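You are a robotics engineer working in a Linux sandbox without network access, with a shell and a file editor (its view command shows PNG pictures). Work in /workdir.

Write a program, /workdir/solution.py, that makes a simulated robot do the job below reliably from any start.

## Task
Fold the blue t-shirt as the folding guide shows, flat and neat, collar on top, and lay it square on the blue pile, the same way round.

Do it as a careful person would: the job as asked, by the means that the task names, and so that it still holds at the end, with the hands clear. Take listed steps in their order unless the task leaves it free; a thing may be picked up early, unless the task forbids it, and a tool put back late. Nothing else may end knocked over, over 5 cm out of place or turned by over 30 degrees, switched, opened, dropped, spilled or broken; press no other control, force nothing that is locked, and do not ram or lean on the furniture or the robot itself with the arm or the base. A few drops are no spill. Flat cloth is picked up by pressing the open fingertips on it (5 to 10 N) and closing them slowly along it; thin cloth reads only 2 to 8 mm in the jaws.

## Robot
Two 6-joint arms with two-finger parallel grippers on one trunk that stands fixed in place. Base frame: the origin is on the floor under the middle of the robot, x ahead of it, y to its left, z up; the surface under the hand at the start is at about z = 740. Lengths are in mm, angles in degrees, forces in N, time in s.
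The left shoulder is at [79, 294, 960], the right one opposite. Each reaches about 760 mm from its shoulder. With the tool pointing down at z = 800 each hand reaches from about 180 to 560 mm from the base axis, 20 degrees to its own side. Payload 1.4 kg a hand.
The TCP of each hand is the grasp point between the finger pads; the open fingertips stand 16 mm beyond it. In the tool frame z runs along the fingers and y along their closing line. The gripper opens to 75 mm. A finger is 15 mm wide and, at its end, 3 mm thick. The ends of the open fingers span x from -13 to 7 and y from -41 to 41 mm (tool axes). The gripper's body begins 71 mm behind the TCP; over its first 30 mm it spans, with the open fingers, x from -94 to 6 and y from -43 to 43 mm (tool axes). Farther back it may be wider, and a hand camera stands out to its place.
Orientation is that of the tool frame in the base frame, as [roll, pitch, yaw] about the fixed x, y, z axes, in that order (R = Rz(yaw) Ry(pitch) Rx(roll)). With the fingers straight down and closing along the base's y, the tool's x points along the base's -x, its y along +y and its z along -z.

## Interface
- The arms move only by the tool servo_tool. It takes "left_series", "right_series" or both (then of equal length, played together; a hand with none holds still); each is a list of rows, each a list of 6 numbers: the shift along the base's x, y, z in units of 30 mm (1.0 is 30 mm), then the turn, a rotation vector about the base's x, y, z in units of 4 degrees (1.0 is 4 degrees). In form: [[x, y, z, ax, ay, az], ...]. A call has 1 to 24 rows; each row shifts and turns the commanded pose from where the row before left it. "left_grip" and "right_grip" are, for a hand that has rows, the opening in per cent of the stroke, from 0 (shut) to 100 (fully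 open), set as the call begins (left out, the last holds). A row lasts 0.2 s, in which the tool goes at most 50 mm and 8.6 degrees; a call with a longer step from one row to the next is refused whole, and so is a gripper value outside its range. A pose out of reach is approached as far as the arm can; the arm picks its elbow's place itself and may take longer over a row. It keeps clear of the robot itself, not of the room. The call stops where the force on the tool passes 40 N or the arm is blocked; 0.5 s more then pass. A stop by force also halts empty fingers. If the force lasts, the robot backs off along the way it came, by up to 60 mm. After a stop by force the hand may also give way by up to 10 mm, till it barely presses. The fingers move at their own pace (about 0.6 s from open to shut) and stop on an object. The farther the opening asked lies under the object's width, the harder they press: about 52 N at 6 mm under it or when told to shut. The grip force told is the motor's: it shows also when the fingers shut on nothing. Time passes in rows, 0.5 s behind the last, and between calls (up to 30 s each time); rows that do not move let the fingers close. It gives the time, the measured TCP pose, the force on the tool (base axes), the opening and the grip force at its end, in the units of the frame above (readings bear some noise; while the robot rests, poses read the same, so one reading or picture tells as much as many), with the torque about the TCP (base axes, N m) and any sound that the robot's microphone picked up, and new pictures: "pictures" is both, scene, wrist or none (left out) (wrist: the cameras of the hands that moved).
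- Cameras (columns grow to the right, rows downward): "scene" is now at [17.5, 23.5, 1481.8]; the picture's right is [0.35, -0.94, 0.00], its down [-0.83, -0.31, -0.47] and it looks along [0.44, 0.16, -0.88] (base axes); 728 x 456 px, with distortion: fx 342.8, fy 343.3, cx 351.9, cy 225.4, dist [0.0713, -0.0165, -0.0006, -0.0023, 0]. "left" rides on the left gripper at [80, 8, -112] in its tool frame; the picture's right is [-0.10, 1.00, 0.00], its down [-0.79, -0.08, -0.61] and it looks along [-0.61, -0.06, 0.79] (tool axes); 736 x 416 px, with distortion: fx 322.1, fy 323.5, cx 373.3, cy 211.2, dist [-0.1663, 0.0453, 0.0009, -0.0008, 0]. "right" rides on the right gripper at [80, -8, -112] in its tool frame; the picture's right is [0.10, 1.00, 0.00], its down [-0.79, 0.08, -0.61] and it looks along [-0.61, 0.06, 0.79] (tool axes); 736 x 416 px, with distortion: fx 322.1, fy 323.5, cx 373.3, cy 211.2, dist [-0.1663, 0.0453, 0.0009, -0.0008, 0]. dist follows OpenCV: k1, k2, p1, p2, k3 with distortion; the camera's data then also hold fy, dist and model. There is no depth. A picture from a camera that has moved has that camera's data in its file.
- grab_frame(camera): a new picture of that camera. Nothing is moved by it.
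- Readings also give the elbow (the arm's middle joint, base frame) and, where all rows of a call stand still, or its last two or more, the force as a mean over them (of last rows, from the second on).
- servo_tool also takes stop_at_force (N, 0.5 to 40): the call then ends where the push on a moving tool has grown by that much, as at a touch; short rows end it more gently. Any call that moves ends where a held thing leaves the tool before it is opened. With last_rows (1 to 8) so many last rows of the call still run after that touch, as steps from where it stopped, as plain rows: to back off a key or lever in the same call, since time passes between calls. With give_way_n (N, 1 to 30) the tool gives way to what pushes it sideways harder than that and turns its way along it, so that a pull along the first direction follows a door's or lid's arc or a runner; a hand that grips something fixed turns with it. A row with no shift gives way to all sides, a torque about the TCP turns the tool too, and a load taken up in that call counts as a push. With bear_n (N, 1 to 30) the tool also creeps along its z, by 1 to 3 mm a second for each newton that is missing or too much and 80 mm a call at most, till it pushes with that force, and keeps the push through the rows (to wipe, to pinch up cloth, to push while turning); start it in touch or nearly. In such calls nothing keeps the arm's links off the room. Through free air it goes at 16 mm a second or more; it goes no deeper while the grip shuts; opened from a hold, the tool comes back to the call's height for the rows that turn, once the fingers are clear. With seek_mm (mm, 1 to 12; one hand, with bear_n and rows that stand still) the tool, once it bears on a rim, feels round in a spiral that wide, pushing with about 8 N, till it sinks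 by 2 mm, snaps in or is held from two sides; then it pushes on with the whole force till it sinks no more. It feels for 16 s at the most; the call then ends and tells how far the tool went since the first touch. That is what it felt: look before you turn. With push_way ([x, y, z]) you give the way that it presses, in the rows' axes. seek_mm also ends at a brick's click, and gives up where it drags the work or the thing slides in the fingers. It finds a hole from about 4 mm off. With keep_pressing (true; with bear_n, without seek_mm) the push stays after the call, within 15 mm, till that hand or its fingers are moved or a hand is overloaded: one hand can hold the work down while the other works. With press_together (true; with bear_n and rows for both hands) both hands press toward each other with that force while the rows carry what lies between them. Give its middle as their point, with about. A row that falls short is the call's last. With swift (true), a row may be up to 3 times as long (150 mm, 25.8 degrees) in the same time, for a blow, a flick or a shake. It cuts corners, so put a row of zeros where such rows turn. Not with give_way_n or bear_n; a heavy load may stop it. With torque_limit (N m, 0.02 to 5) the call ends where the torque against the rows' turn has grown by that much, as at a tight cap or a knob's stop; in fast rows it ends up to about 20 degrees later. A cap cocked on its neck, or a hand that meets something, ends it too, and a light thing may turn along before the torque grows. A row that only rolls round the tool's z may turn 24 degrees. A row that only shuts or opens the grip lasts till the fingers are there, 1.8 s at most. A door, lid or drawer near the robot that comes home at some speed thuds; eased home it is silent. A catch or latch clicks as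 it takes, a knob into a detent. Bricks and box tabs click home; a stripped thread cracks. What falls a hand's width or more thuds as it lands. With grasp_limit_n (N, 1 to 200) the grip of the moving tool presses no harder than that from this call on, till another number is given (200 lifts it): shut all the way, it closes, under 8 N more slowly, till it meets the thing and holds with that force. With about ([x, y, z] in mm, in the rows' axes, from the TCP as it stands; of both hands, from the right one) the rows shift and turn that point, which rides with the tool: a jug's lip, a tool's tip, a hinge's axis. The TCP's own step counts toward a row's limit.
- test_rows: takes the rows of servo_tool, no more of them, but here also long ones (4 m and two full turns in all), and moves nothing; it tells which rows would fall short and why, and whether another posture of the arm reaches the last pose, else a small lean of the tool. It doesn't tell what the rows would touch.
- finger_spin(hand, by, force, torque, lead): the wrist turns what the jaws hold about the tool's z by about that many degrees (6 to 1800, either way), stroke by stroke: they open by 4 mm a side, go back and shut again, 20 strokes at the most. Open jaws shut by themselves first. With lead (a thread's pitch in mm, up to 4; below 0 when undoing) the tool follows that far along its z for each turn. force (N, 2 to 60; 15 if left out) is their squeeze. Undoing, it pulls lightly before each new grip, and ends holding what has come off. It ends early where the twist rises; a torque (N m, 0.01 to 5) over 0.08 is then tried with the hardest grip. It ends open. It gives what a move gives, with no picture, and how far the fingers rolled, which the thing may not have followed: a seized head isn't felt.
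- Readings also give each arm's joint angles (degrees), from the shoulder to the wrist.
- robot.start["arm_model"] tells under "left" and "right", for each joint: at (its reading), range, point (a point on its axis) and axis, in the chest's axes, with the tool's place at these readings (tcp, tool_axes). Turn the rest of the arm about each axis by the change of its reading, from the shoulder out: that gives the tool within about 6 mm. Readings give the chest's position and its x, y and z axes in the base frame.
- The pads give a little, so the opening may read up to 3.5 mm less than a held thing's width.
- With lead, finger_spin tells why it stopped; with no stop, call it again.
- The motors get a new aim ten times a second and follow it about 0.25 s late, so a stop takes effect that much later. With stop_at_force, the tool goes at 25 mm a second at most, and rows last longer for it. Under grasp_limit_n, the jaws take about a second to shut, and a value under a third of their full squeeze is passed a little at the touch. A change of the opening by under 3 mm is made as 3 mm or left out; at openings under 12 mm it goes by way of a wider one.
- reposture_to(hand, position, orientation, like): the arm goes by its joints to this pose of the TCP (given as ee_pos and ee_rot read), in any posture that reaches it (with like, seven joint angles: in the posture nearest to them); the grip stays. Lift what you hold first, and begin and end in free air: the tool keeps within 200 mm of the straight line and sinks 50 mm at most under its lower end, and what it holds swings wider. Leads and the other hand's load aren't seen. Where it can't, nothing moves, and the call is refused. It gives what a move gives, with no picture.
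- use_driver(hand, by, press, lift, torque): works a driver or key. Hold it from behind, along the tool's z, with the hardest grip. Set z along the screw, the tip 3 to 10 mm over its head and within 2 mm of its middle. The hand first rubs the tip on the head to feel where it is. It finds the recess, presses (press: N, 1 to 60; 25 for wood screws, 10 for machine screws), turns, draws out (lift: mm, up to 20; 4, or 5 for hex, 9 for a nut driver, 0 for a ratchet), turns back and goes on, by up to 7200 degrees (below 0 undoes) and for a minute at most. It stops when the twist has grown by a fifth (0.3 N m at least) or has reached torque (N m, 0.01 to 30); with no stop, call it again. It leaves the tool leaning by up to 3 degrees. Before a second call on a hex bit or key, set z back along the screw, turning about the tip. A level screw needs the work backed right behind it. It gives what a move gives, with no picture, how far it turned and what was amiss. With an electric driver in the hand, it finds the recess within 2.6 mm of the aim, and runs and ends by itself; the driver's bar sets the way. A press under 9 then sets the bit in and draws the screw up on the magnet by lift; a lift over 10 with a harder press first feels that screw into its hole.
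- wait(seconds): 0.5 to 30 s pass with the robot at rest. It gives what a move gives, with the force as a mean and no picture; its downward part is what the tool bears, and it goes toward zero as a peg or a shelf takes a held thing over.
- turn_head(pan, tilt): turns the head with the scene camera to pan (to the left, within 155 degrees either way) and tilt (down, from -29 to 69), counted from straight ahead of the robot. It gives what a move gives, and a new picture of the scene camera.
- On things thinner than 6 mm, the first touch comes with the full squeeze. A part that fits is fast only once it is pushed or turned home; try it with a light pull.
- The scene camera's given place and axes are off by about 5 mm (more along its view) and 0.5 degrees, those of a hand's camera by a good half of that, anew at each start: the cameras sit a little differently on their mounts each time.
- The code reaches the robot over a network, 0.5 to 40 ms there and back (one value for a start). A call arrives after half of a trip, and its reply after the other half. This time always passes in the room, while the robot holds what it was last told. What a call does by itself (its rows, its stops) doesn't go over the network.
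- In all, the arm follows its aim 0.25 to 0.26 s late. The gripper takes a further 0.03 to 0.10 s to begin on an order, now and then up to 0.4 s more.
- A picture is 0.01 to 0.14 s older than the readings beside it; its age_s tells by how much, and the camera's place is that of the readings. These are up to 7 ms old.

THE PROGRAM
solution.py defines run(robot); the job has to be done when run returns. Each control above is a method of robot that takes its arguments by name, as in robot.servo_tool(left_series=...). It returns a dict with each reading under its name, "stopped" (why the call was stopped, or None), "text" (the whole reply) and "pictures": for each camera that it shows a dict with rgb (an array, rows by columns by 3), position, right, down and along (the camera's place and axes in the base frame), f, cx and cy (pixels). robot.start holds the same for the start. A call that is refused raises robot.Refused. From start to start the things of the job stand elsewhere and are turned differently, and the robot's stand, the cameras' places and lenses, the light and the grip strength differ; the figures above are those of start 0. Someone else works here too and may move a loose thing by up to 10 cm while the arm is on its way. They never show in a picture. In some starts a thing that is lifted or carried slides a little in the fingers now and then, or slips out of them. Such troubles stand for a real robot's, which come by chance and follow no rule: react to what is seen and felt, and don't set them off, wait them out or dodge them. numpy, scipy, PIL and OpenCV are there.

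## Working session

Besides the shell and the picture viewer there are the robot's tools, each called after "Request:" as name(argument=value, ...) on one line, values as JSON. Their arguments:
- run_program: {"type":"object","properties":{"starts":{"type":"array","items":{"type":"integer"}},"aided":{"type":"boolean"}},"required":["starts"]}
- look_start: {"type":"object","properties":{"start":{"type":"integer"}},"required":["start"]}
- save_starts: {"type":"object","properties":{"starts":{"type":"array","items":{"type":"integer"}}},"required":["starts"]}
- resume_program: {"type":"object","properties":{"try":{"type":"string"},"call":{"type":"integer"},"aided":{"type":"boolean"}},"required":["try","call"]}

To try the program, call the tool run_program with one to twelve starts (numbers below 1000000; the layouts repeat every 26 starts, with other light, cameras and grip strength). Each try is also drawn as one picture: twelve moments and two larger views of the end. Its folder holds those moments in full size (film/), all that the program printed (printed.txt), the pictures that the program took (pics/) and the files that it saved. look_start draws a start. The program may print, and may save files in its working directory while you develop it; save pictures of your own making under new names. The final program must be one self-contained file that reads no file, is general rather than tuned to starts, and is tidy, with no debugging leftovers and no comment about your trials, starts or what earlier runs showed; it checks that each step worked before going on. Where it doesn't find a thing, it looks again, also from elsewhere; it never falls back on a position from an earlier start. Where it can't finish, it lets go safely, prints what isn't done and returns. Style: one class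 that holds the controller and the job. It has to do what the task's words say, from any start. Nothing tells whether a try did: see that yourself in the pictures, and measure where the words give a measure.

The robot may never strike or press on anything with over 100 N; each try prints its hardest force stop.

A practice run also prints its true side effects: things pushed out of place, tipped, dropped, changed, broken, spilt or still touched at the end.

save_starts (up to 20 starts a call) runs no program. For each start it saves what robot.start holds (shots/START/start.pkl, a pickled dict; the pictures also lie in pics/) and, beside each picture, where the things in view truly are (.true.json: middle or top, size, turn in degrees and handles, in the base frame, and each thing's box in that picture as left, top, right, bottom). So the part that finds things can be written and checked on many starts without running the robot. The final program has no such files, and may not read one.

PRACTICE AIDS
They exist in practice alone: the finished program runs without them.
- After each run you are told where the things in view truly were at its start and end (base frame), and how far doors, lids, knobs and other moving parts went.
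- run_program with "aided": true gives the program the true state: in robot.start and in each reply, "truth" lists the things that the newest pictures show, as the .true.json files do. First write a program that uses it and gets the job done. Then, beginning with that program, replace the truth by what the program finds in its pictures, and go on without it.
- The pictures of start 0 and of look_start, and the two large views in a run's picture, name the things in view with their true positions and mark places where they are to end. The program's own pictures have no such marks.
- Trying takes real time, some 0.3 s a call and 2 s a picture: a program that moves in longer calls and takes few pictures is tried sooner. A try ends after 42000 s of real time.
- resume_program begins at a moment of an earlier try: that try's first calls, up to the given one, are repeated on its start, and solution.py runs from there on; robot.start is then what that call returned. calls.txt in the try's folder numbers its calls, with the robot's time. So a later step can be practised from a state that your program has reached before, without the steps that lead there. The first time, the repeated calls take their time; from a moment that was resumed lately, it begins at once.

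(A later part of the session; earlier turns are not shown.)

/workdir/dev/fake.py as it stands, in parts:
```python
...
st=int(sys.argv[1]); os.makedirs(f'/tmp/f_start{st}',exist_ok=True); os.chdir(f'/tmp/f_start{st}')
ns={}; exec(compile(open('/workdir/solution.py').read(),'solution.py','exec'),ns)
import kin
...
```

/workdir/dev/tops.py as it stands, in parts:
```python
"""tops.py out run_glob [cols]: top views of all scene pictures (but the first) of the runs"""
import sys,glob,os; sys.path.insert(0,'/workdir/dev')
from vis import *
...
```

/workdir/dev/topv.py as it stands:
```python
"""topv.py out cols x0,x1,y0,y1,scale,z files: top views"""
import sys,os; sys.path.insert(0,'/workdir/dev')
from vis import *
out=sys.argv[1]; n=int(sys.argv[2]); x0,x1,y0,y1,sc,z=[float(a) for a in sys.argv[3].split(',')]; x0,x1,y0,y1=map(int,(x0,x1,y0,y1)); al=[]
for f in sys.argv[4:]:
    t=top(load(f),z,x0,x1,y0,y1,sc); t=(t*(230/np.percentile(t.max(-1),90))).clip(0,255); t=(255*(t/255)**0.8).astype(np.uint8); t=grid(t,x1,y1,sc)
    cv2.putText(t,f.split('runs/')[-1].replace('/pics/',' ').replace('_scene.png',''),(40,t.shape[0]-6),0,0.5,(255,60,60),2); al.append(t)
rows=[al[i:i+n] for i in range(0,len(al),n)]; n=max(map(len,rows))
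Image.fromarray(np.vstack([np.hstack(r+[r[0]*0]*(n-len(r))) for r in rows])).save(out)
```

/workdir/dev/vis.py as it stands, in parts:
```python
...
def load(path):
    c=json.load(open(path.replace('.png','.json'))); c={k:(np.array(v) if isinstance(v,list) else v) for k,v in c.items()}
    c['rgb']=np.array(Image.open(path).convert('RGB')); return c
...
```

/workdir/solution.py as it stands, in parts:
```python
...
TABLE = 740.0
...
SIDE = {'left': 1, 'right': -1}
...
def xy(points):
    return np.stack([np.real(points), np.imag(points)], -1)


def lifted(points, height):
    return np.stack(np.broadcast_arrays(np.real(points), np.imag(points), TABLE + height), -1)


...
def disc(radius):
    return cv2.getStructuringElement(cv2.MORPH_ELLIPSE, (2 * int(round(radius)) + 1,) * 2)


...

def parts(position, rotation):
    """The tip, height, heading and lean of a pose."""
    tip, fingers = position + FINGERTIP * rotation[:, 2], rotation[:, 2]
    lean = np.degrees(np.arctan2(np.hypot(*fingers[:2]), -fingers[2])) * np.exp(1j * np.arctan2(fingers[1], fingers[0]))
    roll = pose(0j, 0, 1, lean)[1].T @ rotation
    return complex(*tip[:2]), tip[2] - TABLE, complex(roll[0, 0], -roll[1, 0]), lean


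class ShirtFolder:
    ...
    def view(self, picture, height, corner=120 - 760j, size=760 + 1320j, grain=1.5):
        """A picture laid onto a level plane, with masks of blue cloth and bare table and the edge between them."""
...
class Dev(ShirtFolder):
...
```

Request:
run_program(starts=[336,359,373,415,428,457], aided=true)

```text
start 336: the program ran to its end; ended at 177 s after 97 calls; force stops 0; side effects: none; picture: runs/029_start336/film.png
truly, at the start (base frame, mm): blue t-shirt middle [454.0, -22.0, 742.0], its own corners (two of the hem, then the upper outer ends) [[218.0, -183.0, 742.0], [227.0, 150.0, 742.0], [573.0, 227.0, 742.0], [563.0, -277.0, 743.0]], the middle of its top edge [657.0, -27.0, 742.0], 100% lying open; folded blue t-shirt middle [338.0, -425.0, 792.0], turned -98.0 degrees; folded blue t-shirt middle [340.0, -433.0, 771.0], turned -97.0 degrees; folded blue t-shirt middle [346.0, -430.0, 750.0], turned -100.0 degrees; folding guide middle [756.0, -175.0, 873.0], turned -95.0 degrees
truly, at the end (base frame, mm): blue t-shirt middle [348.0, -390.0, 809.0], its own corners (two of the hem, then the upper outer ends) [[378.0, -329.0, 742.0], [397.0, -379.0, 804.0], [385.0, -380.0, 819.0], [456.0, -302.0, 741.0]], the middle of its top edge [416.0, -463.0, 809.0], 32% lying open; folded blue t-shirt middle [338.0, -425.0, 792.0], turned -98.0 degrees; folded blue t-shirt middle [340.0, -433.0, 771.0], turned -97.0 degrees; folded blue t-shirt middle [346.0, -430.0, 750.0], turned -100.0 degrees
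FAILED a place is out of the right hand's reach

start 359: the program ran to its end; ended at 121 s after 64 calls; force stops 1, the hardest at 42 N; side effects: family tee is still touched; picture: runs/029_start359/film.png
truly, at the start (base frame, mm): blue t-shirt middle [478.0, 24.0, 742.0], its own corners (two of the hem, then the upper outer ends) [[260.0, -160.0, 742.0], [234.0, 172.0, 742.0], [572.0, 284.0, 743.0], [612.0, -219.0, 743.0]], the middle of its top edge [680.0, 40.0, 742.0], 100% lying open; folded blue t-shirt middle [416.0, -446.0, 792.0], turned -98.0 degrees
truly, at the end (base frame, mm): blue t-shirt middle [386.0, 11.0, 761.0], its own corners (two of the hem, then the upper outer ends) [[480.0, 53.0, 742.0], [448.0, 7.0, 765.0], [411.0, 44.0, 782.0], [416.0, 33.0, 760.0]], the middle of its top edge [482.0, 34.0, 749.0], 25% lying open; folded blue t-shirt middle [416.0, -446.0, 792.0], turned -98.0 degrees; folded blue t-shirt middle [424.0, -453.0, 750.0], turned -99.0 degrees; folded blue t-shirt middle [419.0, -456.0, 771.0], turned -96.0 degrees
FAILED end

start 373: the program ran to its end; ended at 191 s after 99 calls; force stops 0; side effects: none; picture: runs/029_start373/film.png
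truly, at the start (base frame, mm): blue t-shirt middle [496.0, -63.0, 742.0], its own corners (two of the hem, then the upper outer ends) [[271.0, -238.0, 742.0], [258.0, 94.0, 742.0], [600.0, 194.0, 743.0], [620.0, -311.0, 743.0]], the middle of its top edge [698.0, -55.0, 742.0], 100% lying open; folded blue t-shirt middle [330.0, -359.0, 792.0], turned -99.0 degrees; folded blue t-shirt middle [332.0, -368.0, 771.0], turned -98.0 degrees; folded blue t-shirt middle [338.0, -365.0, 750.0], turned -100.0 degrees
truly, at the end (base frame, mm): blue t-shirt middle [368.0, -286.0, 792.0], its own corners (two of the hem, then the upper outer ends) [[468.0, -218.0, 742.0], [370.0, -259.0, 763.0], [326.0, -418.0, 803.0], [465.0, -182.0, 741.0]], the middle of its top edge [416.0, -350.0, 822.0], 33% lying open; folded blue t-shirt middle [330.0, -359.0, 792.0], turned -99.0 degrees; folded blue t-shirt middle [332.0, -368.0, 771.0], turned -98.0 degrees; folded blue t-shirt middle [338.0, -365.0, 750.0], turned -100.0 degrees

start 415: the program ran to its end; ended at 50 s after 35 calls; force stops 0; side effects: none; picture: runs/029_start415/film.png
truly, at the start (base frame, mm): blue t-shirt middle [440.0, 33.0, 742.0], its own corners (two of the hem, then the upper outer ends) [[222.0, -151.0, 742.0], [196.0, 181.0, 742.0], [535.0, 294.0, 743.0], [574.0, -209.0, 743.0]], the middle of its top edge [642.0, 49.0, 742.0], 100% lying open; folded blue t-shirt middle [317.0, -274.0, 792.0], turned -85.0 degrees; folded blue t-shirt middle [324.0, -278.0, 771.0], turned -84.0 degrees; folded blue t-shirt middle [328.0, -273.0, 750.0], turned -87.0 degrees
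truly, at the end (base frame, mm): blue t-shirt middle [427.0, 33.0, 742.0], its own corners (two of the hem, then the upper outer ends) [[219.0, -160.0, 742.0], [177.0, 161.0, 743.0], [504.0, 298.0, 742.0], [574.0, -201.0, 742.0]], the middle of its top edge [627.0, 61.0, 742.0], 100% lying open; folded blue t-shirt middle [317.0, -274.0, 792.0], turned -85.0 degrees; folded blue t-shirt middle [324.0, -278.0, 771.0], turned -84.0 degrees; folded blue t-shirt middle [328.0, -273.0, 750.0], turned -87.0 degrees
FAILED the hem's corner cannot be folded in

start 428: the program ran to its end; ended at 87 s after 47 calls; force stops 0; side effects: none; picture: runs/029_start428/film.png
truly, at the start (base frame, mm): blue t-shirt middle [435.0, 61.0, 742.0], its own corners (two of the hem, then the upper outer ends) [[248.0, -154.0, 742.0], [171.0, 170.0, 742.0], [487.0, 332.0, 744.0], [605.0, -158.0, 743.0]], the middle of its top edge [632.0, 108.0, 742.0], 100% lying open; folded blue t-shirt middle [418.0, -345.0, 792.0], turned -93.0 degrees; folded blue t-shirt middle [421.0, -354.0, 771.0], turned -92.0 degrees; folded blue t-shirt middle [426.0, -350.0, 750.0], turned -95.0 degrees
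truly, at the end (base frame, mm): blue t-shirt middle [436.0, 54.0, 748.0], its own corners (two of the hem, then the upper outer ends) [[242.0, -10.0, 749.0], [221.0, 30.0, 760.0], [536.0, 2.0, 753.0], [534.0, 112.0, 770.0]], the middle of its top edge [627.0, 107.0, 742.0], 50% lying open; folded blue t-shirt middle [418.0, -345.0, 792.0], turned -93.0 degrees; folded blue t-shirt middle [421.0, -354.0, 771.0], turned -92.0 degrees; folded blue t-shirt middle [426.0, -350.0, 750.0], turned -95.0 degrees
FAILED end

start 457: the program ran to its end; ended at 100 s after 55 calls; force stops 0; side effects: none; picture: runs/029_start457/film.png
truly, at the start (base frame, mm): blue t-shirt middle [448.0, 32.0, 742.0], its own corners (two of the hem, then the upper outer ends) [[259.0, -182.0, 742.0], [184.0, 142.0, 742.0], [502.0, 304.0, 743.0], [616.0, -188.0, 743.0]], the middle of its top edge [645.0, 78.0, 742.0], 100% lying open; folded blue t-shirt middle [306.0, -451.0, 792.0], turned -93.0 degrees; folded blue t-shirt middle [309.0, -460.0, 771.0], turned -92.0 degrees; folded blue t-shirt middle [314.0, -456.0, 750.0], turned -94.0 degrees
truly, at the end (base frame, mm): blue t-shirt middle [446.0, 29.0, 748.0], its own corners (two of the hem, then the upper outer ends) [[247.0, -60.0, 751.0], [237.0, -2.0, 753.0], [548.0, 33.0, 766.0], [533.0, 85.0, 781.0]], the middle of its top edge [635.0, 69.0, 742.0], 52% lying open; folded blue t-shirt middle [306.0, -451.0, 792.0], turned -93.0 degrees; folded blue t-shirt middle [309.0, -460.0, 771.0], turned -92.0 degrees; folded blue t-shirt middle [314.0, -456.0, 750.0], turned -94.0 degrees
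FAILED end
```

```bash
cd /workdir; for d in runs/029_*; do echo $d; grep -E "HALVES|neck seen|^packet|^pushed|FAILED|!" $d/log.txt | cut -c1-170; done; for s in 415 428 457 359; do echo == $s; grep -E "pinch|locate" runs/029_start$s/log.txt | tail -9 | cut -c1-170; done; F=""; for s in 336 373 359; do F="$F $(ls runs/029_start$s/pics/*_scene.png | tail -n +7)"; done; python3 dev/topv.py /tmp/a.png 8 150,700,-230,230,2,745 $F
```

```text
runs/029_start336
HALVES {1: [93.94029498565486j, (420+85.35972779044656j)], -1: [96.71946658788949j, (420+88.75129728972219j)]} (2-4j)
pushed 14.222886242046428 [226.+59.j 222.-83.j]
neck seen (512-21j)
packet (410-13j) -3.4 (211+187j)
packet (414-22j) 6.6 (189+198j)
packet (390-18j) -0.7 (193+213j)
FAILED a place is out of the right hand's reach
runs/029_start359
HALVES {1: [85.74018289294865j, (420+102.66527677628943j)], -1: [79.45986224372385j, (420+89.12323160238329j)]} (-4-11j)
neck seen (560+41j)
packet (458+26j) 4.8 (209+185j)
packet (396+27j) 14.0 (208+191j)
FAILED end
runs/029_start373
HALVES {1: [91.15176273471621j, (420+87.36113878738843j)], -1: [85.48986181831118j, (420+92.32673774469576j)]} (15-8j)
neck seen (538-50j)
packet (434-66j) 0.0 (203+179j)
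packet (414-51j) -6.3 (193+198j)
packet (395-38j) 4.4 (196+262j)
runs/029_start415
FAILED the hem's corner cannot be folded in
runs/029_start428
HALVES {1: [95.74043045437098j, (420+70.10086161187401j)], -1: [86.80540456046474j, (420+99.20894395507756j)]} (7+0j)
pushed 37.11788216431128 [194.+79.j 245.-48.j]
   ! left hand out of reach, approached as far as the arm can: row 22 (row 22: the arm would meet the robot's body; short by 39.0 mm and 0.0 degrees)
FAILED end
runs/029_start457
HALVES {1: [80.5672845973699j, (420+88.43559615506521j)], -1: [103.51744112582578j, (420+91.55720309088338j)]} (-6+1j)
pushed 29.585101072303786 [221.+42.j 254.-90.j]
   ! left hand out of reach, approached as far as the arm can: row 22 (row 22: the arm would meet the robot's body; short by 13.0 mm and 0.0 degrees)
FAILED end
== 415
locate {'left': (np.complex128(-16-20j), np.float64(0.8271206284906202))}
21 pinch l t 30.9 [199.4 165.2 764.8] off [0.2 1.9 0.5] F [-1.5, -0.1, 1.0] w 42.0  real 178 
22 pinch.stay l t 32.6 [195.8 163.5 756.6] off [-3.4  0.2 -7.7] F [1.3, 0.4, 7.5] w 42.0  real 200 
23 pinch l t 33.9 [196.6 143.3 757. ] off [-7.7  0.6 -6.4] F [2.7, -0.4, 5.2] w 0.0  real 220 
28 pinch l t 41.2 [200.7 145.2 782.4] off [ 1.8  3.1 -1. ] F [-0.1, -0.2, 0.7] w 34.0  real 259 
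locate {'left': (np.complex128(-19-23j), np.float64(0.9172941870875714))}
29 pinch l t 42.0 [196.7 141.1 766.9] off [ 1.7  3.6 -0.5] F [-0.1, -0.5, 1.9] w 34.0  real 262 
30 pinch.stay l t 43.7 [191.7 140.6 758.8] off [-3.3  3.1 -8.6] F [2.3, -0.3, 7.6] w 34.0  real 279 
31 pinch l t 45.0 [193.8 125.5 756.7] off [ -6.2   4.5 -10.7] F [2.9, -1.0, 10.6] w 0.0  real 300 
== 428
24 pinch.stay r t 40.2 [ 264.  -144.4  760.3] off [ 1.6  1.1 -5.6] F [1.4, -0.5, 10.4] w 39.8  real 263 
25 pinch r t 41.6 [ 258.1 -126.5  759.1] off [-2.5 -0.9 -4.9] F [-0.3, -1.1, 6.5] w 2.0  real 280 
31 pinch r t 54.5 [ 513.1 -125.4  785.4] off [ 1.2 -0.1  1.6] F [1.3, 1.2, 0.3] w 27.9  real 350 
locate {'right': (np.complex128(7+0j), np.float64(0.9447623737749437))}
32 pinch r t 55.2 [ 515.7 -126.8  767.9] off [0.4 0.5 2.8] F [-3.2, -0.3, 1.1] w 27.9  real 351 
33 pinch.stay r t 56.9 [ 516.7 -126.   757.4] off [ 1.4  1.3 -7.7] F [0.6, 0.1, 10.6] w 27.5  real 366 
34 pinch r t 58.2 [ 523.4 -115.9  757.6] off [ 0.4 -0.2 -7.5] F [-3.2, -1.4, 9.2] w 2.0  real 384 
47 pinch l t 86.7 [198.5  89.8 868.9] off [-3.5  2.1 85. ] F [-0.4, -0.2, -1.2] w 36.0 stopped in row 22 (left hand): the arm was blocked (arm near the robot's body); the
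47 pinch r t 86.7 [262.7 -61.7 866. ] off [ 3.3 -8.5 82.1] F [0.3, 0.6, -1.8] w 36.0 stopped in row 22 (left hand): the arm was blocked (arm near the robot's body); the c
== 457
32 pinch.stay r t 53.3 [ 265.6 -157.5  757.4] off [-3.   3.4 -7.9] F [0.9, -0.5, 14.3] w 31.0  real 351 
33 pinch r t 54.8 [ 261.9 -144.6  757.8] off [-6.3  1.  -7.5] F [-0.5, -1.7, 10.8] w 2.4  real 367 
39 pinch r t 67.6 [ 533.  -181.9  789.2] off [-1.8  0.6  5.4] F [-1.3, 0.0, 1.0] w 28.3  real 446 
locate {'right': (np.complex128(-6+1j), np.float64(0.9522597900988699))}
40 pinch r t 68.5 [ 531.4 -179.8  766. ] off [-2.3  0.9  4.7] F [-3.2, -1.2, 0.4] w 28.3  real 448 
41 pinch.stay r t 70.3 [ 531.4 -179.7  756.6] off [-2.3  1.  -4.7] F [-3.4, -0.7, 8.9] w 28.3  real 468 
42 pinch r t 71.6 [ 537.1 -168.8  756.9] off [-2.9 -0.6 -4.4] F [2.6, -0.6, 11.8] w 1.7  real 488 
55 pinch l t 99.8 [213.2  52.2 858.4] off [-4.1  0.3 74.5] F [0.7, -1.0, -1.8] w 36.0 stopped in row 22 (left hand): the arm was blocked (arm near the robot's body); the 
55 pinch r t 99.8 [252.3 -99.4 860.4] off [-2.3 -3.7 76.5] F [0.5, -0.3, -1.3] w 36.0 stopped in row 22 (left hand): the arm was blocked (arm near the robot's body); the 
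== 359
53 pinch.stay r t 97.4 [345.6  83.7 763.1] off [-2.4  0.8 -5.3] F [-2.0, -2.0, 8.1] w 48.3  real 692 
54 pinch r t 98.7 [367.1  68.4 759.5] off [ 0.4 -1.4 -4.4] F [0.6, 2.5, 6.1] w 6.5  real 712 
62 pinch l t 118.5 [302.   32.2 790. ] off [-1.7  0.7  2.1] F [-0.4, -1.0, 1.1] w 41.4  real 886 
62 pinch r t 118.5 [299.8 -87.7 789.7] off [-2.1 -0.2  1.8] F [0.5, 0.3, 1.2] w 41.4  real 886 
locate {'left': (np.complex128(-6.5-17j), np.float64(0.9386927956506345)), 'right': (np.complex128(-11.5-16j), np.float64(0.9789322173365393))}
63 pinch l t 119.3 [302.9  29.8 770.6] off [-0.7  1.6  1.8] F [0.1, 0.3, 2.6] w 41.4  real 892 
63 pinch r t 119.3 [295.2 -89.8 770.8] off [-1.7 -0.4  1.7] F [0.2, -0.8, 2.7] w 41.4  real 892 
64 pinch.stay l t 121.3 [303.1  29.1 766.3] off [-0.5  0.9 -2.5] F [0.0, -0.6, 0.8] w 41.4 stopped in row 6 (right hand): the force on the tool passed its limit at 42 N (
64 pinch.stay r t 121.3 [295.  -90.6 757.7] off [ -1.9  -1.2 -11.4] F [-1.3, -1.3, 6.6] w 41.4 stopped in row 6 (right hand): the force on the tool passed its limit at 42
```

View /tmp/a.png

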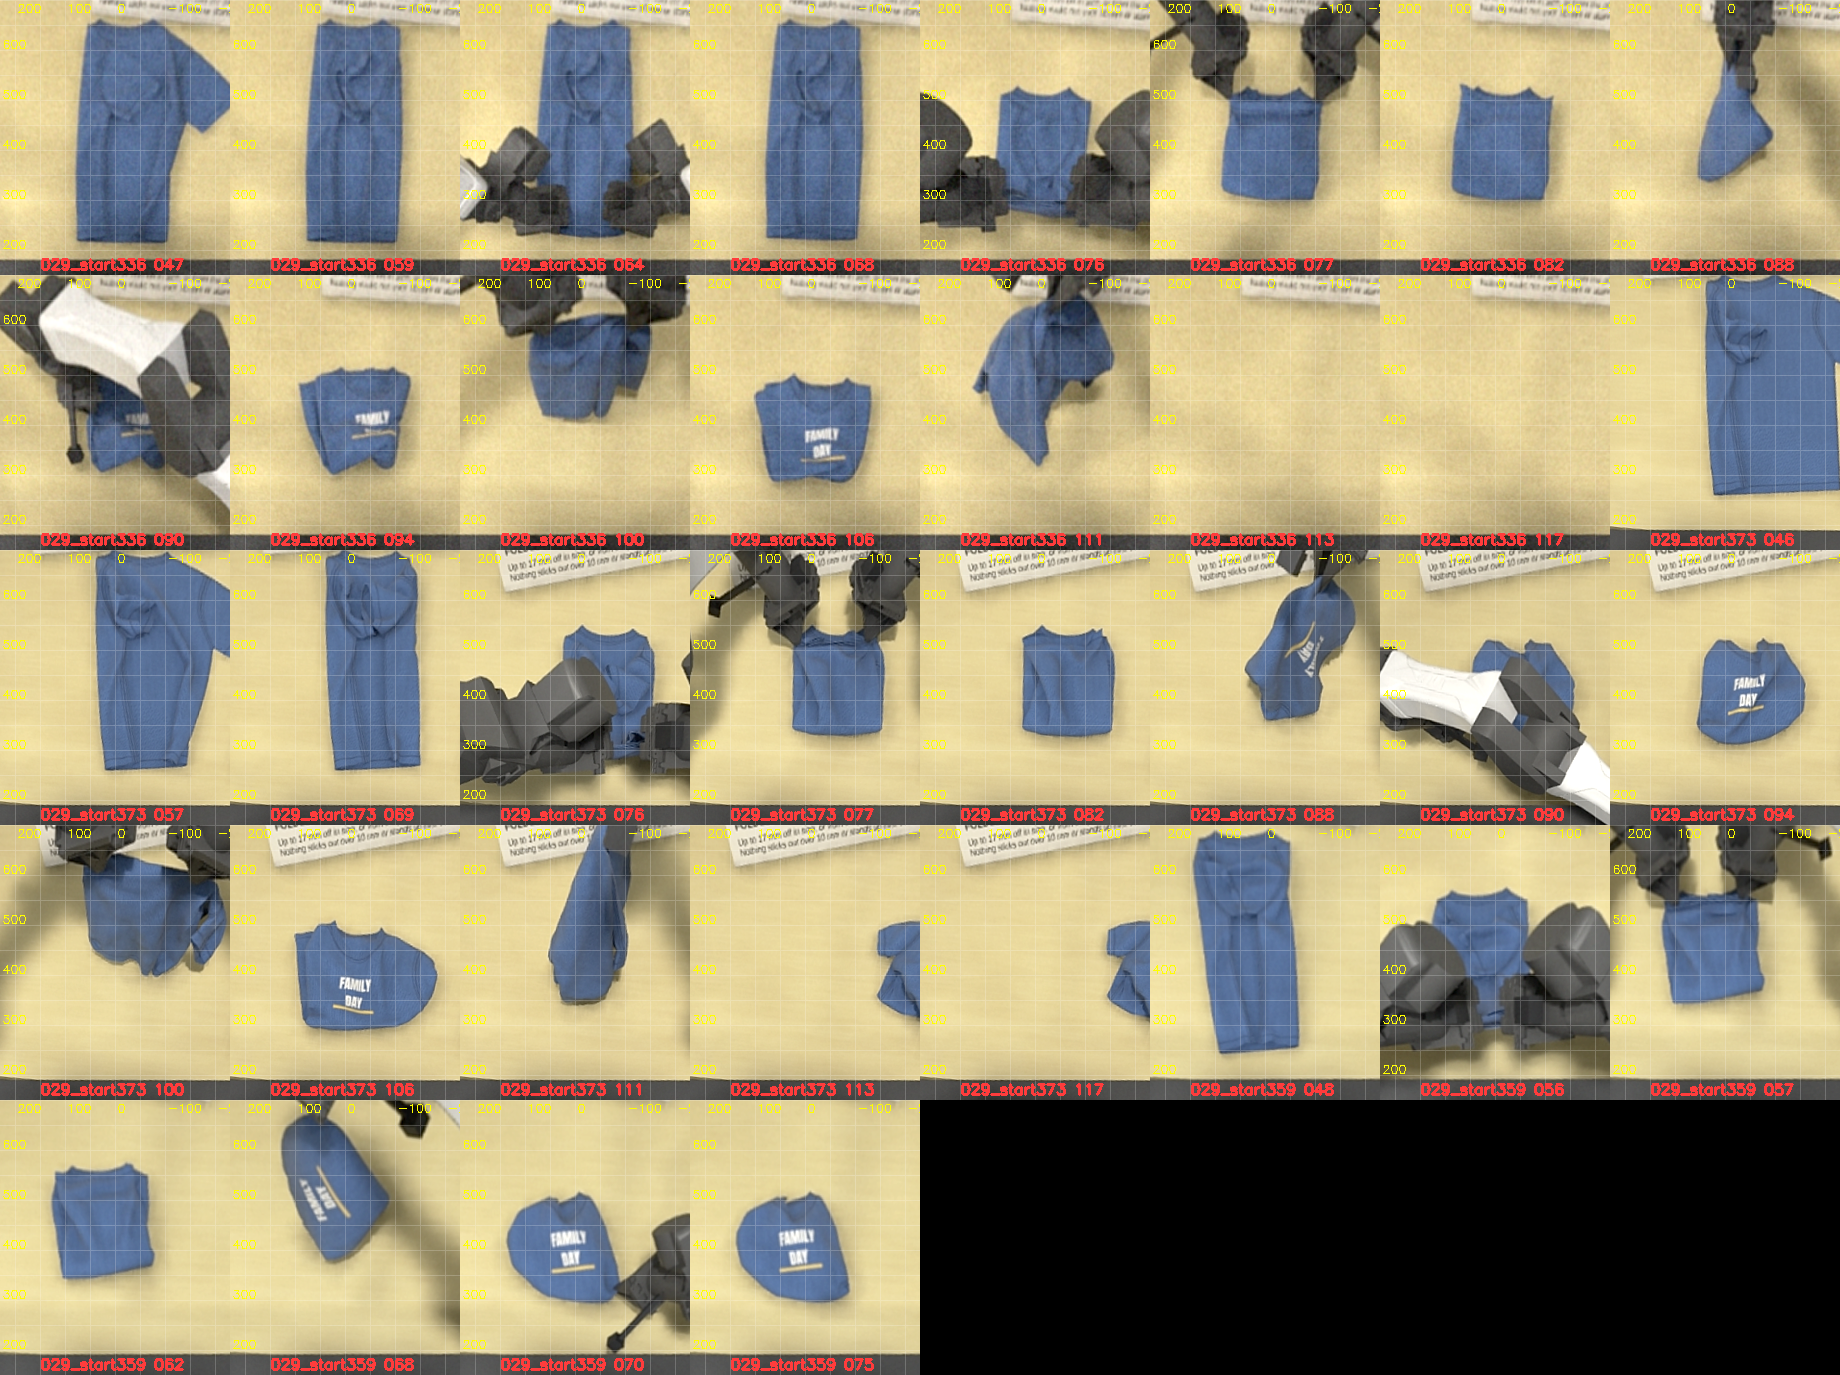

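```bash
cd /workdir; which gcc cc g++ clang; python3 -c "import numba" ; cat > /tmp/cal.py <<'E'
import pickle,glob,sys,os,time,re
sys.path.insert(0,'/workdir/dev'); from vis import load
os.chdir('/tmp/x')
exec(open('/workdir/solution.py').read())
R=SimpleNamespace(start=pickle.load(open(f'/workdir/shots/24/start.pkl','rb'))); b=Dev(R)
def rimpx(picture):
    image = cv2.GaussianBlur(picture['rgb'].astype(np.float32), (0, 0), 1)
    bl=(image[..., 2] - image[..., 0]) / (image.sum(-1) + 15)
    counts, levels = np.histogram(bl, np.arange(0.11, 0.4, 0.01)); blue=bl-(levels[counts.argmax()] + 0.005); light=image.mean(-1)
    core = cv2.morphologyEx(np.uint8((blue > -0.11)), cv2.MORPH_OPEN, disc(2))
    table = cv2.morphologyEx(np.uint8((blue < -0.285) & (light > 35)), cv2.MORPH_OPEN, disc(2))
    cloth = np.uint8(blue > -0.21) & cv2.dilate(core, disc(3))
    rim = (cloth > cv2.erode(cloth, disc(1))) & (cv2.dilate(table, disc(4)) > 0)
    return np.argwhere(rim)[::3,::-1].astype(float)
def calib(scene,pic,tip,h=2):
    px=rimpx(pic); K=np.array([[pic['f'],0,pic['cx']],[0,pic['fy'],pic['cy']],[0,0,1]])
    n=cv2.undistortPoints(px[:,None],K,np.array(pic['dist']))[:,0]
    rays=n[:,:1]*pic['right']+n[:,1:]*pic['down']+pic['along']
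    sdf=cv2.GaussianBlur(cv2.distanceTransform(scene.cloth,cv2.DIST_L2,5)-cv2.distanceTransform(1-scene.cloth,cv2.DIST_L2,5),(0,0),1)*scene.grain
    def ground(x,rays):
        r=Rotation.from_rotvec(x[3:],degrees=True); eye=tip+x[:3]+r.apply(pic['position']-tip); d=r.apply(rays)
        p=eye+d*((eye[2]-TABLE-h)/np.maximum(-d[:,2],0.1))[:,None]; return p[:,0]+1j*p[:,1]
    from scipy.ndimage import map_coordinates
    def dist(x,rays): return map_coordinates(sdf,xy((ground(x,rays)-scene.corner)/scene.grain).T,order=1,mode='nearest')
    x=np.zeros(6)
    for reach,scale in ((100,8),(200,6),(350,4),(550,3),(550,1.5)):
        g=ground(x,rays); rr=rays[abs(g-complex(*tip[:2]))<reach]
        rng=np.linalg.norm(lifted(ground(x,rr),0)-pic['position'],axis=1)/pic['f']
        w=np.hypot(*[dist(x,rr+pic[a]/pic['f'])-dist(x,rr) for a in('right','down')]); w=np.hypot(np.maximum(w,rng),0.7)
        s=least_squares(lambda x:np.r_[dist(x,rr)/w,x/[8,8,5,2,2,2]],x,loss='cauchy',f_scale=scale,max_nfev=15,diff_step=None); x=s.x
    J=s.jac; sd=np.sqrt(np.diag(np.linalg.inv(J.T@J)))
    return x,np.mean(abs(s.fun)<2),sd*3,len(rr)
for d in sorted(glob.glob('/workdir/runs/'+sys.argv[1])):
    print(d); L=[l for l in open(d+'/log.txt') if l.startswith('locate')]; fs=sorted(glob.glob(d+'/pics/*.png')); sc=None; last=-9
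    for f in fs:
        n=int(os.path.basename(f)[:3])
        if 'scene' in f:
            if not glob.glob(f.replace('scene','[lr]*')): sc=f; last=n
        elif n<=last+2 and sc:
            pic=load(f); hand='left' if 'left' in f else 'right'; s=SIDE[hand]
            C=np.array([[-.1*s,1,0],[-.79,-.08*s,-.61],[-.61,-.06*s,.79]]); Rt=np.array([pic['right'],pic['down'],pic['along']]).T@C
            tip=pic['position']+Rt@[-80,-8*s,128]
            t=time.time(); x,q,sd,m=calib(b.view(load(sc),3),pic,tip)
            print(os.path.basename(f)[:5],tip.round(),'shift',x[:3].round(),'rot',x[3:].round(1),'tool',(Rt.T@x[3:]).round(1),'q %.2f'%q,m,'sd',sd[2:].round(1))
E
python3 /tmp/cal.py '029_*'
```

```text
/workdir/runs/029_start336
004_l [237. 147. 768.] shift [-8. -1. -2.] rot [-1.7 -3.3 -0.6] tool [ 1.4 -3.2  1.4] q 0.96 303 sd [0.3 0.1 0.1 0.1]
014_l [244. 139. 771.] shift [-8. -2. -0.] rot [-1.7 -2.7 -0.6] tool [ 1.5 -2.8  0.9] q 0.93 286 sd [0.3 0.3 0.5 0.2]
025_l [502. 194. 771.] shift [-5.  3.  0.] rot [-2.7 -0.5 -0.5] tool [2.3 1.6 0.5] q 0.96 186 sd [0.4 0.3 0.4 0.2]
037_r [ 237. -170.  768.] shift [-3.  6. -1.] rot [-1.   1.3 -4.8] tool [0.  0.6 5. ] q 0.96 281 sd [0.3 0.1 0.2 0.2]
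048_r [ 490. -227.  772.] shift [-1.  1. -4.] rot [ 3.2  0.5 -2.1] tool [-1.9  2.7  2.1] q 0.65 328 sd [0.6 0.5 0.2 0.3]
069_l [234.  57. 770.] shift [-9. -1.  5.] rot [ 0.7 -0.5 -0.8] tool [0.  0.6 1. ] q 0.80 227 sd [0.6 0.2 0.3 0.3]
069_r [226. -90. 771.] shift [0. 0. 0.] rot [0. 1. 0.] tool [-0.9  0.1  0.5] q 0.50 6 sd [15.   6.   7.1  6. ]
077_l [488.  68. 780.] shift [-7. -1. -5.] rot [ 8.2 -1.   2. ] tool [-2.4  7.5 -3.3] q 0.24 207 sd [1.2 2.1 0.4 0.6]
077_r [480. -95. 779.] shift [-7. -2.  3.] rot [-1.7 -0.1  0.7] tool [-0.1  1.8 -0.3] q 0.30 109 sd [1.7 1.  0.5 1. ]
083_r [436. -92. 780.] shift [ -2.   2. -14.] rot [-1.8  1.5 -8.7] tool [ 2.7 -1.3  8.5] q 0.50 175 sd [1.6 0.5 0.5 0.7]
095_l [320.  12. 782.] shift [-0.  0. -1.] rot [-2.3 -0.5 -3. ] tool [ 1.1 -3.1  2. ] q 0.47 217 sd [0.4 0.3 0.2 0.5]
095_r [322. -77. 779.] shift [ 1. -0.  1.] rot [-3.2  9.2  2.6] tool [-9.6  2.2  2. ] q 0.38 146 sd [0.5 0.4 0.3 0.9]
107_r [300. -84. 781.] shift [ -2.  -1. -12.] rot [ 0.1  1.9 -3.5] tool [1.8 0.1 3.6] q 0.54 230 sd [0.7 0.2 0.4 0.2]
/workdir/runs/029_start359
004_l [260. 171. 767.] shift [ 1.  9. -2.] rot [-1.1  0.5 -0.8] tool [1.  0.7 0.8] q 0.95 299 sd [0.5 0.1 0.1 0.1]
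015_l [506. 238. 772.] shift [ 1.  4. -0.] rot [-0.3  0.1 -1.1] tool [0.1 0.3 1.1] q 0.92 219 sd [0.4 0.3 0.3 0.3]
026_r [ 282. -151.  769.] shift [ 11.  11. -20.] rot [-0.7 -4.   4. ] tool [ 1.2 -3.2 -4.6] q 0.87 278 sd [1.1 0.2 0.4 0.2]
038_r [ 532. -179.  773.] shift [ 4. 11. -1.] rot [-0.9  0.2  3.1] tool [ 0.2 -0.4 -3.2] q 0.84 213 sd [0.3 0.3 0.3 0.4]
049_l [246.  60. 770.] shift [0. 1. 1.] rot [8.9 0.3 2. ] tool [-1.3  9.  -0.5] q 0.79 80 sd [0.5 0.6 0.4 1.2]
049_r [256. -55. 771.] shift [15.  0. -0.] rot [-3.7 -3.8  8.6] tool [-1.4  3.1 -9.6] q 0.81 102 sd [0.4 0.5 0.7 1.7]
057_l [513.  82. 776.] shift [ 0. -1. -1.] rot [ 1.  -0.3  1.9] tool [-1.5  0.7 -1.5] q 0.16 141 sd [1.6 0.9 0.6 1.1]
057_r [522. -41. 779.] shift [-2.  5.  9.] rot [-21.6 -14.2   0.8] tool [10.3 23.2 -5.5] q 0.40 148 sd [2.2 1.  0.5 0.6]
063_r [345.  83. 779.] shift [1. 5. 2.] rot [1.7 1.  6.6] tool [-2.4 -2.8 -5.8] q 0.62 201 sd [0.6 0.5 0.3 0.4]
076_l [306.  23. 777.] shift [0. 1. 1.] rot [-4.9  5.9  6.8] tool [ 1.4 -2.7 -9.7] q 0.36 188 sd [0.5 0.3 0.3 0.9]
076_r [302. -79. 777.] shift [ 0.  0. -0.] rot [-0.  0.  0.] tool [-0.  0. -0.] q 0.11 75 sd [15.   6.   1.2  0.8]
/workdir/runs/029_start373
004_l [272.  96. 768.] shift [ 1. 10.  1.] rot [ 0.4 -0.6 -1.9] tool [-0.5 -0.3  1.9] q 0.81 150 sd [0.6 0.2 0.5 0.1]
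014_l [271.  77. 769.] shift [2. 8. 4.] rot [ 3.5  0.3 -1. ] tool [-3.6  0.2  0.7] q 0.94 263 sd [1.  0.2 0.2 0.1]
025_l [525. 141. 770.] shift [-5.  4. -0.] rot [ 0.6  3.8 -1.4] tool [-2.9  2.2  1.9] q 0.91 209 sd [0.4 0.4 0.3 0.3]
037_r [ 289. -225.  771.] shift [-2. -1. -1.] rot [-1.2  2.2  3.5] tool [ 1.2  2.7 -3.1] q 0.44 457 sd [0.5 0.2 0.4 0.2]
047_r [ 289. -206.  774.] shift [ 2. -3. -1.] rot [ 0.8 12.7  3.5] tool [-1.1 12.7 -3.5] q 0.55 478 sd [0.4 0.2 0.3 0.1]
058_r [ 544. -269.  772.] shift [-14.   8.  -0.] rot [1.2 4.1 3.5] tool [ 1.   4.  -3.7] q 0.85 242 sd [0.3 0.3 0.4 0.3]
070_l [282.  -4. 769.] shift [0. 0. 0.] rot [0.4 7.7 1.6] tool [ 5.9  1.1 -5.1] q 0.40 71 sd [0.6 0.8 0.9 2.5]
070_r [ 282. -137.  769.] shift [  9.  -6. -30.] rot [ 2.   2.4 11.7] tool [-7.8 -3.2 -8.6] q 0.64 157 sd [1.5 0.6 0.3 0.8]
077_l [498.   5. 776.] shift [-10.  -1.   0.] rot [11.6  0.7  5.3] tool [-3.7 10.5 -6.4] q 0.45 83 sd [1.1 0.7 0.5 1.1]
077_r [ 499. -121.  778.] shift [-1. -1. -0.] rot [-5.8 -2.7  2.6] tool [ 1.   6.4 -2.5] q 0.41 120 sd [1.6 0.6 0.5 0.8]
083_r [ 340. -148.  778.] shift [-0. -0. -0.] rot [-0.  0. -0.] tool [ 0. -0.  0.] q 0.18 230 sd [1.  0.4 0.9 0.3]
095_l [343.  26. 774.] shift [7. 1. 3.] rot [-2.  10.8 -0.7] tool [ 9.8 -0.6 -5.1] q 0.20 111 sd [3.9 0.8 1.5 1.1]
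095_r [ 346. -106.  779.] shift [ 1. -0. -1.] rot [-13.9   5.5  -1.9] tool [-5.3 14.1  1.2] q 0.20 104 sd [1.5 1.2 0.6 0.7]
107_r [ 334. -153.  776.] shift [ -5.   0. -12.] rot [-3.4  3.2  2.5] tool [ 4.3  2.1 -2.3] q 0.61 341 sd [1.  0.2 0.3 0.1]
118_r [ 383. -316.  947.] shift [ 16. -14. -13.] rot [5.4 0.1 7.9] tool [-2.9  3.6 -8.4] q 0.18 318 sd [1.8 1.1 0.5 0.7]
/workdir/runs/029_start415
004_l [223. 185. 765.] shift [12. 14.  0.] rot [3.  2.8 2. ] tool [-2.6  2.2 -3.1] q 0.90 262 sd [0.3 0.2 0.3 0.2]
014_l [212. 156. 773.] shift [11. 17.  5.] rot [ 6.4 -0.7  2.2] tool [-5.7 -1.2 -3.6] q 0.77 252 sd [1.4 0.3 0.3 0.2]
024_l [198. 161. 767.] shift [12. 20. -1.] rot [-0.6  2.6  1.7] tool [ 0.8  2.6 -1.7] q 0.74 233 sd [0.5 0.3 0.6 0.2]
034_l [197. 144. 766.] shift [10. 19. -0.] rot [4.3 0.9 3.2] tool [-3.3  0.4 -4.2] q 0.62 228 sd [0.9 0.4 0.5 0.3]
/workdir/runs/029_start428
004_l [211. 173. 769.] shift [-9. -7.  0.] rot [-3.4 -4.   2.3] tool [ 4.7 -3.3 -0.5] q 0.91 246 sd [0.3 0.1 0.2 0.2]
015_l [413. 263. 773.] shift [-4. -1.  0.] rot [-2.7 -6.3  0.8] tool [ 6.8 -0.4 -0.8] q 0.86 211 sd [0.3 0.5 0.4 0.3]
026_r [ 261. -142.  768.] shift [-4. -3.  2.] rot [-0.7 -0.6  2.1] tool [ 1.  -0.1 -2. ] q 0.72 310 sd [0.4 0.1 0.3 0.2]
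037_r [ 518. -127.  770.] shift [-10.   1.   1.] rot [-0.2  0.1  2.3] tool [-0.2  0.  -2.3] q 0.75 310 sd [0.2 0.2 0.3 0.3]
057_l [203.  81. 855.] shift [-14.  -2.  -1.] rot [-5.6  0.9 -0.8] tool [ 2.9 -4.8 -1.3] q 0.68 222 sd [0.3 0.2 0.2 0.2]
057_r [259. -53. 853.] shift [ 1. -1. -1.] rot [-0.7 -1.3  0.7] tool [ 0.5  1.  -1.2] q 0.55 137 sd [0.6 0.3 0.4 0.4]
/workdir/runs/029_start457
004_l [212. 132. 765.] shift [4. 9. 0.] rot [-1.   1.5 -0.7] tool [0.4 1.8 0.6] q 0.88 288 sd [0.4 0.1 0.1 0.1]
015_l [431. 225. 771.] shift [-0.  0.  0.] rot [-0.5  1.2 -1.3] tool [-0.9  1.   1.3] q 0.90 223 sd [0.3 0.3 0.2 0.3]
026_r [ 275. -170.  769.] shift [ 3. -0.  1.] rot [-2.1 -1.6 -0.1] tool [ 2.4 -1.2  0.1] q 0.90 267 sd [0.3 0.1 0.2 0.2]
036_r [ 266. -151.  770.] shift [ 3. -0. -1.] rot [-1.7 -1.3 -0.2] tool [ 1.9 -0.9  0.3] q 0.92 233 sd [0.5 0.1 0.2 0.2]
048_r [ 538. -182.  774.] shift [ 5. -1. -0.] rot [0.6 0.  1.1] tool [-0.7  0.3 -1. ] q 0.98 181 sd [0.4 0.2 0.3 0.3]
068_l [216.  44. 844.] shift [ 9. 13. -5.] rot [ 5.5  1.3 -0.8] tool [0.5 5.6 1.3] q 0.77 309 sd [1.2 0.3 0.2 0.2]
068_r [250. -91. 848.] shift [-1. -1. -1.] rot [-3.3 -1.7  0. ] tool [ 0.7  3.6 -0.8] q 0.81 143 sd [0.6 0.3 0.2 0.4]which: no gcc in (/usr/local/sbin:/usr/local/bin:/usr/sbin:/usr/bin:/sbin:/bin)
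which: no cc in (/usr/local/sbin:/usr/local/bin:/usr/sbin:/usr/bin:/sbin:/bin)
which: no g++ in (/usr/local/sbin:/usr/local/bin:/usr/sbin:/usr/bin:/sbin:/bin)
which: no clang in (/usr/local/sbin:/usr/local/bin:/usr/sbin:/usr/bin:/sbin:/bin)
Traceback (most recent call last):
  File "<string>", line 1, in <module>
    import numba
ModuleNotFoundError: No module named 'numba'
```

```bash
cd /workdir; for d in runs/028_* runs/029_*; do echo == $d; awk '/HALVES/{exit} {print}' $d/log.txt | grep -A1 -E "pinch.stay" | grep -v '^--' | sed -E 's/ real.*//; s/pinch.stay|pinch//; s/ +/ /g' | paste - - | awk '{print}' | grep -E "\[ ?[12][0-9][0-9]\." | cut -c1-200; done
```

```text
== runs/028_start180
6 l t 10.0 [241.7 153. 764.5] off [-2.7 -0.6 2.5] F [3.5, 1.6, 10.0] w 39.8 	7 l t 11.3 [240.2 137.4 761.9] off [-6.8 3.6 1.8] F [-1.3, 1.2, 5.3] w 1.8 
24 r t 41.8 [ 237.7 -175.5 757.2] off [ 1.2 0.6 -8. ] F [5.1, 0.3, 10.7] w 39.8 	25 r t 43.1 [ 237.6 -158.4 755.7] off [-2.4 -2. -7.6] F [0.9, -0.8, 3.3] w 3.1 
== runs/028_start203
6 l t 9.7 [250.7 168.7 759.6] off [-0.2 1. -5.3] F [1.8, 0.4, 6.5] w 40.0 	7 l t 11.1 [253. 147.7 756.9] off [-2.4 -0.5 -6.2] F [0.8, 1.1, 10.5] w 1.7 
24 r t 40.3 [ 273.3 -156.5 760.8] off [ 0.7 0.5 -2.6] F [1.1, 1.2, 7.1] w 40.0 	25 r t 41.7 [ 270.8 -139.2 759.4] off [-3. -2.2 -2.2] F [1.9, -2.3, 10.6] w 2.6 
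== runs/028_start217
6 l t 10.3 [269.4 83.3 760.6] off [-0.8 0.7 -3.6] F [0.1, 0.3, 9.4] w 40.0 	7 l t 11.7 [269.1 65.2 759.8] off [-5. 2.1 -2.5] F [-1.9, 1.9, 7.2] w 2.9 
24 r t 44.8 [ 290.4 -220.2 763.6] off [2.2 4.9 1.3] F [1.1, 1.8, 6.1] w 40.0 	25 r t 46.1 [ 291.4 -204.9 759.2] off [ 1.1 0.3 -1.2] F [1.8, -0.6, 0.3] w 2.9 
== runs/028_start259
6 l t 10.7 [219. 167.2 754.6] off [-0.6 1. -7.7] F [6.0, 0.4, 11.5] w 39.9 	7 l t 12.1 [216.4 147.2 754.7] off [-7.9 0.5 -5.7] F [2.9, 1.6, 8.5] w 2.3 
24 r t 41.3 [ 236.1 -143.5 763. ] off [1.3 2. 1.1] F [3.8, 1.8, 7.2] w 39.9 	25 r t 42.6 [ 232. -126.8 759.5] off [-3.8 -1.3 -0.5] F [-0.4, -0.8, 9.2] w 2.3 
== runs/028_start272
10 l t 15.4 [177.7 162.6 765.8] off [-4.7 -3.6 0.4] F [1.5, -0.8, 8.4] w 30.0 	11 l t 16.8 [179.8 151.6 764.9] off [-9.1 -0.7 -0.5] F [3.3, -0.2, 8.6] w 1.6 
28 r t 50.6 [ 246.9 -142.4 762.8] off [-0.4 0.1 -2. ] F [4.3, 1.9, 7.8] w 39.8 	29 r t 51.9 [ 240.9 -124.7 761. ] off [-4.1 -2. -1.9] F [2.8, -0.3, 6.2] w 2.3 
== runs/028_start301
6 l t 10.4 [202.1 141.6 756.2] off [-1.6 3.1 -7.3] F [6.7, 2.0, 7.7] w 40.0 	7 l t 11.7 [204.7 123.3 754.8] off [-6.4 3.4 -6.9] F [2.4, 1.5, 4.9] w 1.9 
24 r t 41.2 [ 277.2 -173.6 759.4] off [ 0.8 -2.2 -3.4] F [2.8, -0.6, 8.3] w 40.0 	25 r t 42.7 [ 272.9 -155.1 758. ] off [-1.7 -3.6 -3. ] F [-1.2, -2.6, 5.4] w 2.2 
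== runs/029_start336
6 l t 9.6 [244.2 149.1 761.9] off [-1.6 -0.5 -3. ] F [2.6, 0.8, 7.1] w 39.9 	7 l t 10.9 [243.3 133.4 759.6] off [-5. 3.7 -3.5] F [-1.4, 2.6, 7.3] w 0.0 
14 l t 20.6 [244.7 135.8 760.4] off [-0.9 2.2 -2.9] F [0.6, 1.3, 6.2] w 30.9 	15 l t 21.9 [243.8 121.1 760.5] off [-4.5 2.6 -2.8] F [1.6, 0.2, 10.2] w 2.4 
32 r t 53.4 [ 234.3 -176.9 757.9] off [ 0.1 1.4 -7.2] F [4.2, -1.4, 7.0] w 39.9 	33 r t 54.7 [ 234.1 -159.2 755.2] off [-3.6 -0.5 -8. ] F [-0.6, -1.6, 5.3] w 2.1 
== runs/029_start359
6 l t 10.2 [257.6 166.1 759.1] off [-0.3 0.5 -6.5] F [2.8, -0.4, 7.9] w 39.9 	7 l t 11.6 [259.1 147.9 757.2] off [-3.4 1.7 -6.5] F [2.0, 0.7, 6.4] w 2.3 
24 r t 41.2 [ 279.3 -157.5 760.3] off [-0.7 -0.8 -4.7] F [0.9, -0.4, 10.3] w 39.9 	25 r t 42.6 [ 276.9 -139.4 759.5] off [-4.2 -2.6 -3.6] F [2.6, -0.4, 6.6] w 2.3 
== runs/029_start373
6 l t 10.6 [269.6 88.4 760.6] off [-0.4 1.1 -4.6] F [1.8, -0.6, 9.8] w 39.9 	7 l t 12.0 [269.8 70.3 759.5] off [-3.9 2.6 -3.8] F [0.1, 2.3, 8.5] w 2.1 
14 l t 23.5 [266.6 73.7 759.5] off [-1.8 0.6 -6.2] F [0.2, 1.6, 9.5] w 30.0 	15 l t 24.9 [266.5 59.8 759. ] off [-5.5 1.6 -6.7] F [-1.4, 1.3, 9.9] w 2.4 
32 r t 58.4 [ 286.3 -220.6 764.4] off [-2.2 2.7 1.7] F [0.5, 3.2, 6.2] w 39.9 	33 r t 59.8 [ 288.8 -204.4 760.1] off [-2. -1. -0.7] F [1.6, 0.8, 0.0] w 0.0 
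40 r t 71.8 [ 287.2 -206. 755.6] off [-4.8 -0.9 -5.4] F [3.2, 1.0, 12.1] w 28.2 	41 r t 73.1 [ 286.1 -194.6 756.1] off [-8.4 -4.6 -4.9] F [0.4, 0.0, 9.0] w 3.0 
== runs/029_start415
6 l t 10.5 [212.9 173.4 757.3] off [ 2.2 0.7 -9.4] F [5.7, 0.7, 6.8] w 40.0 	7 l t 11.8 [212.1 153.6 756.8] off [-3.1 0.3 -8. ] F [2.5, -0.2, 5.3] w 0.0 
14 l t 21.5 [205.6 152.3 758.1] off [-1.6 0.4 -3.2] F [3.3, 0.5, 7.1] w 31.0 	15 l t 22.9 [206.8 138.8 756.6] off [-4.6 1.6 -4.7] F [3.0, -0.2, 8.4] w 0.0 
22 l t 32.6 [195.8 163.5 756.6] off [-3.4 0.2 -7.7] F [1.3, 0.4, 7.5] w 42.0 	23 l t 33.9 [196.6 143.3 757. ] off [-7.7 0.6 -6.4] F [2.7, -0.4, 5.2] w 0.0 
30 l t 43.7 [191.7 140.6 758.8] off [-3.3 3.1 -8.6] F [2.3, -0.3, 7.6] w 34.0 	31 l t 45.0 [193.8 125.5 756.7] off [ -6.2 4.5 -10.7] F [2.9, -1.0, 10.6] w 0.0 
== runs/029_start428
6 l t 9.8 [211.4 179.8 761.9] off [ 1. 1.1 -0.2] F [2.0, 1.2, 11.0] w 39.8 	7 l t 11.1 [216.5 162.9 758.8] off [-1.4 2.7 -1.4] F [-0.4, 1.7, 5.5] w 2.0 
24 r t 40.2 [ 264. -144.4 760.3] off [ 1.6 1.1 -5.6] F [1.4, -0.5, 10.4] w 39.8 	25 r t 41.6 [ 258.1 -126.5 759.1] off [-2.5 -0.9 -4.9] F [-0.3, -1.1, 6.5] w 2.0 
== runs/029_start457
6 l t 9.6 [203.3 129.8 758.7] off [ 0.4 -3.4 -8. ] F [4.2, 2.2, 5.5] w 40.1 	7 l t 11.0 [206.1 111.9 756.7] off [-4.1 -2.8 -8.1] F [-0.8, 2.4, 5.5] w 2.9 
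24 r t 40.4 [ 271.2 -172.2 758.7] off [-0.5 1.5 -6. ] F [1.0, -1.3, 10.9] w 39.8 	25 r t 41.7 [ 266. -154.2 757.5] off [-4.2 -0.4 -5.3] F [2.7, -1.5, 6.9] w 0.0 
32 r t 53.3 [ 265.6 -157.5 757.4] off [-3. 3.4 -7.9] F [0.9, -0.5, 14.3] w 31.0 	33 r t 54.8 [ 261.9 -144.6 757.8] off [-6.3 1. -7.5] F [-0.5, -1.7, 10.8] w 2.4 
```

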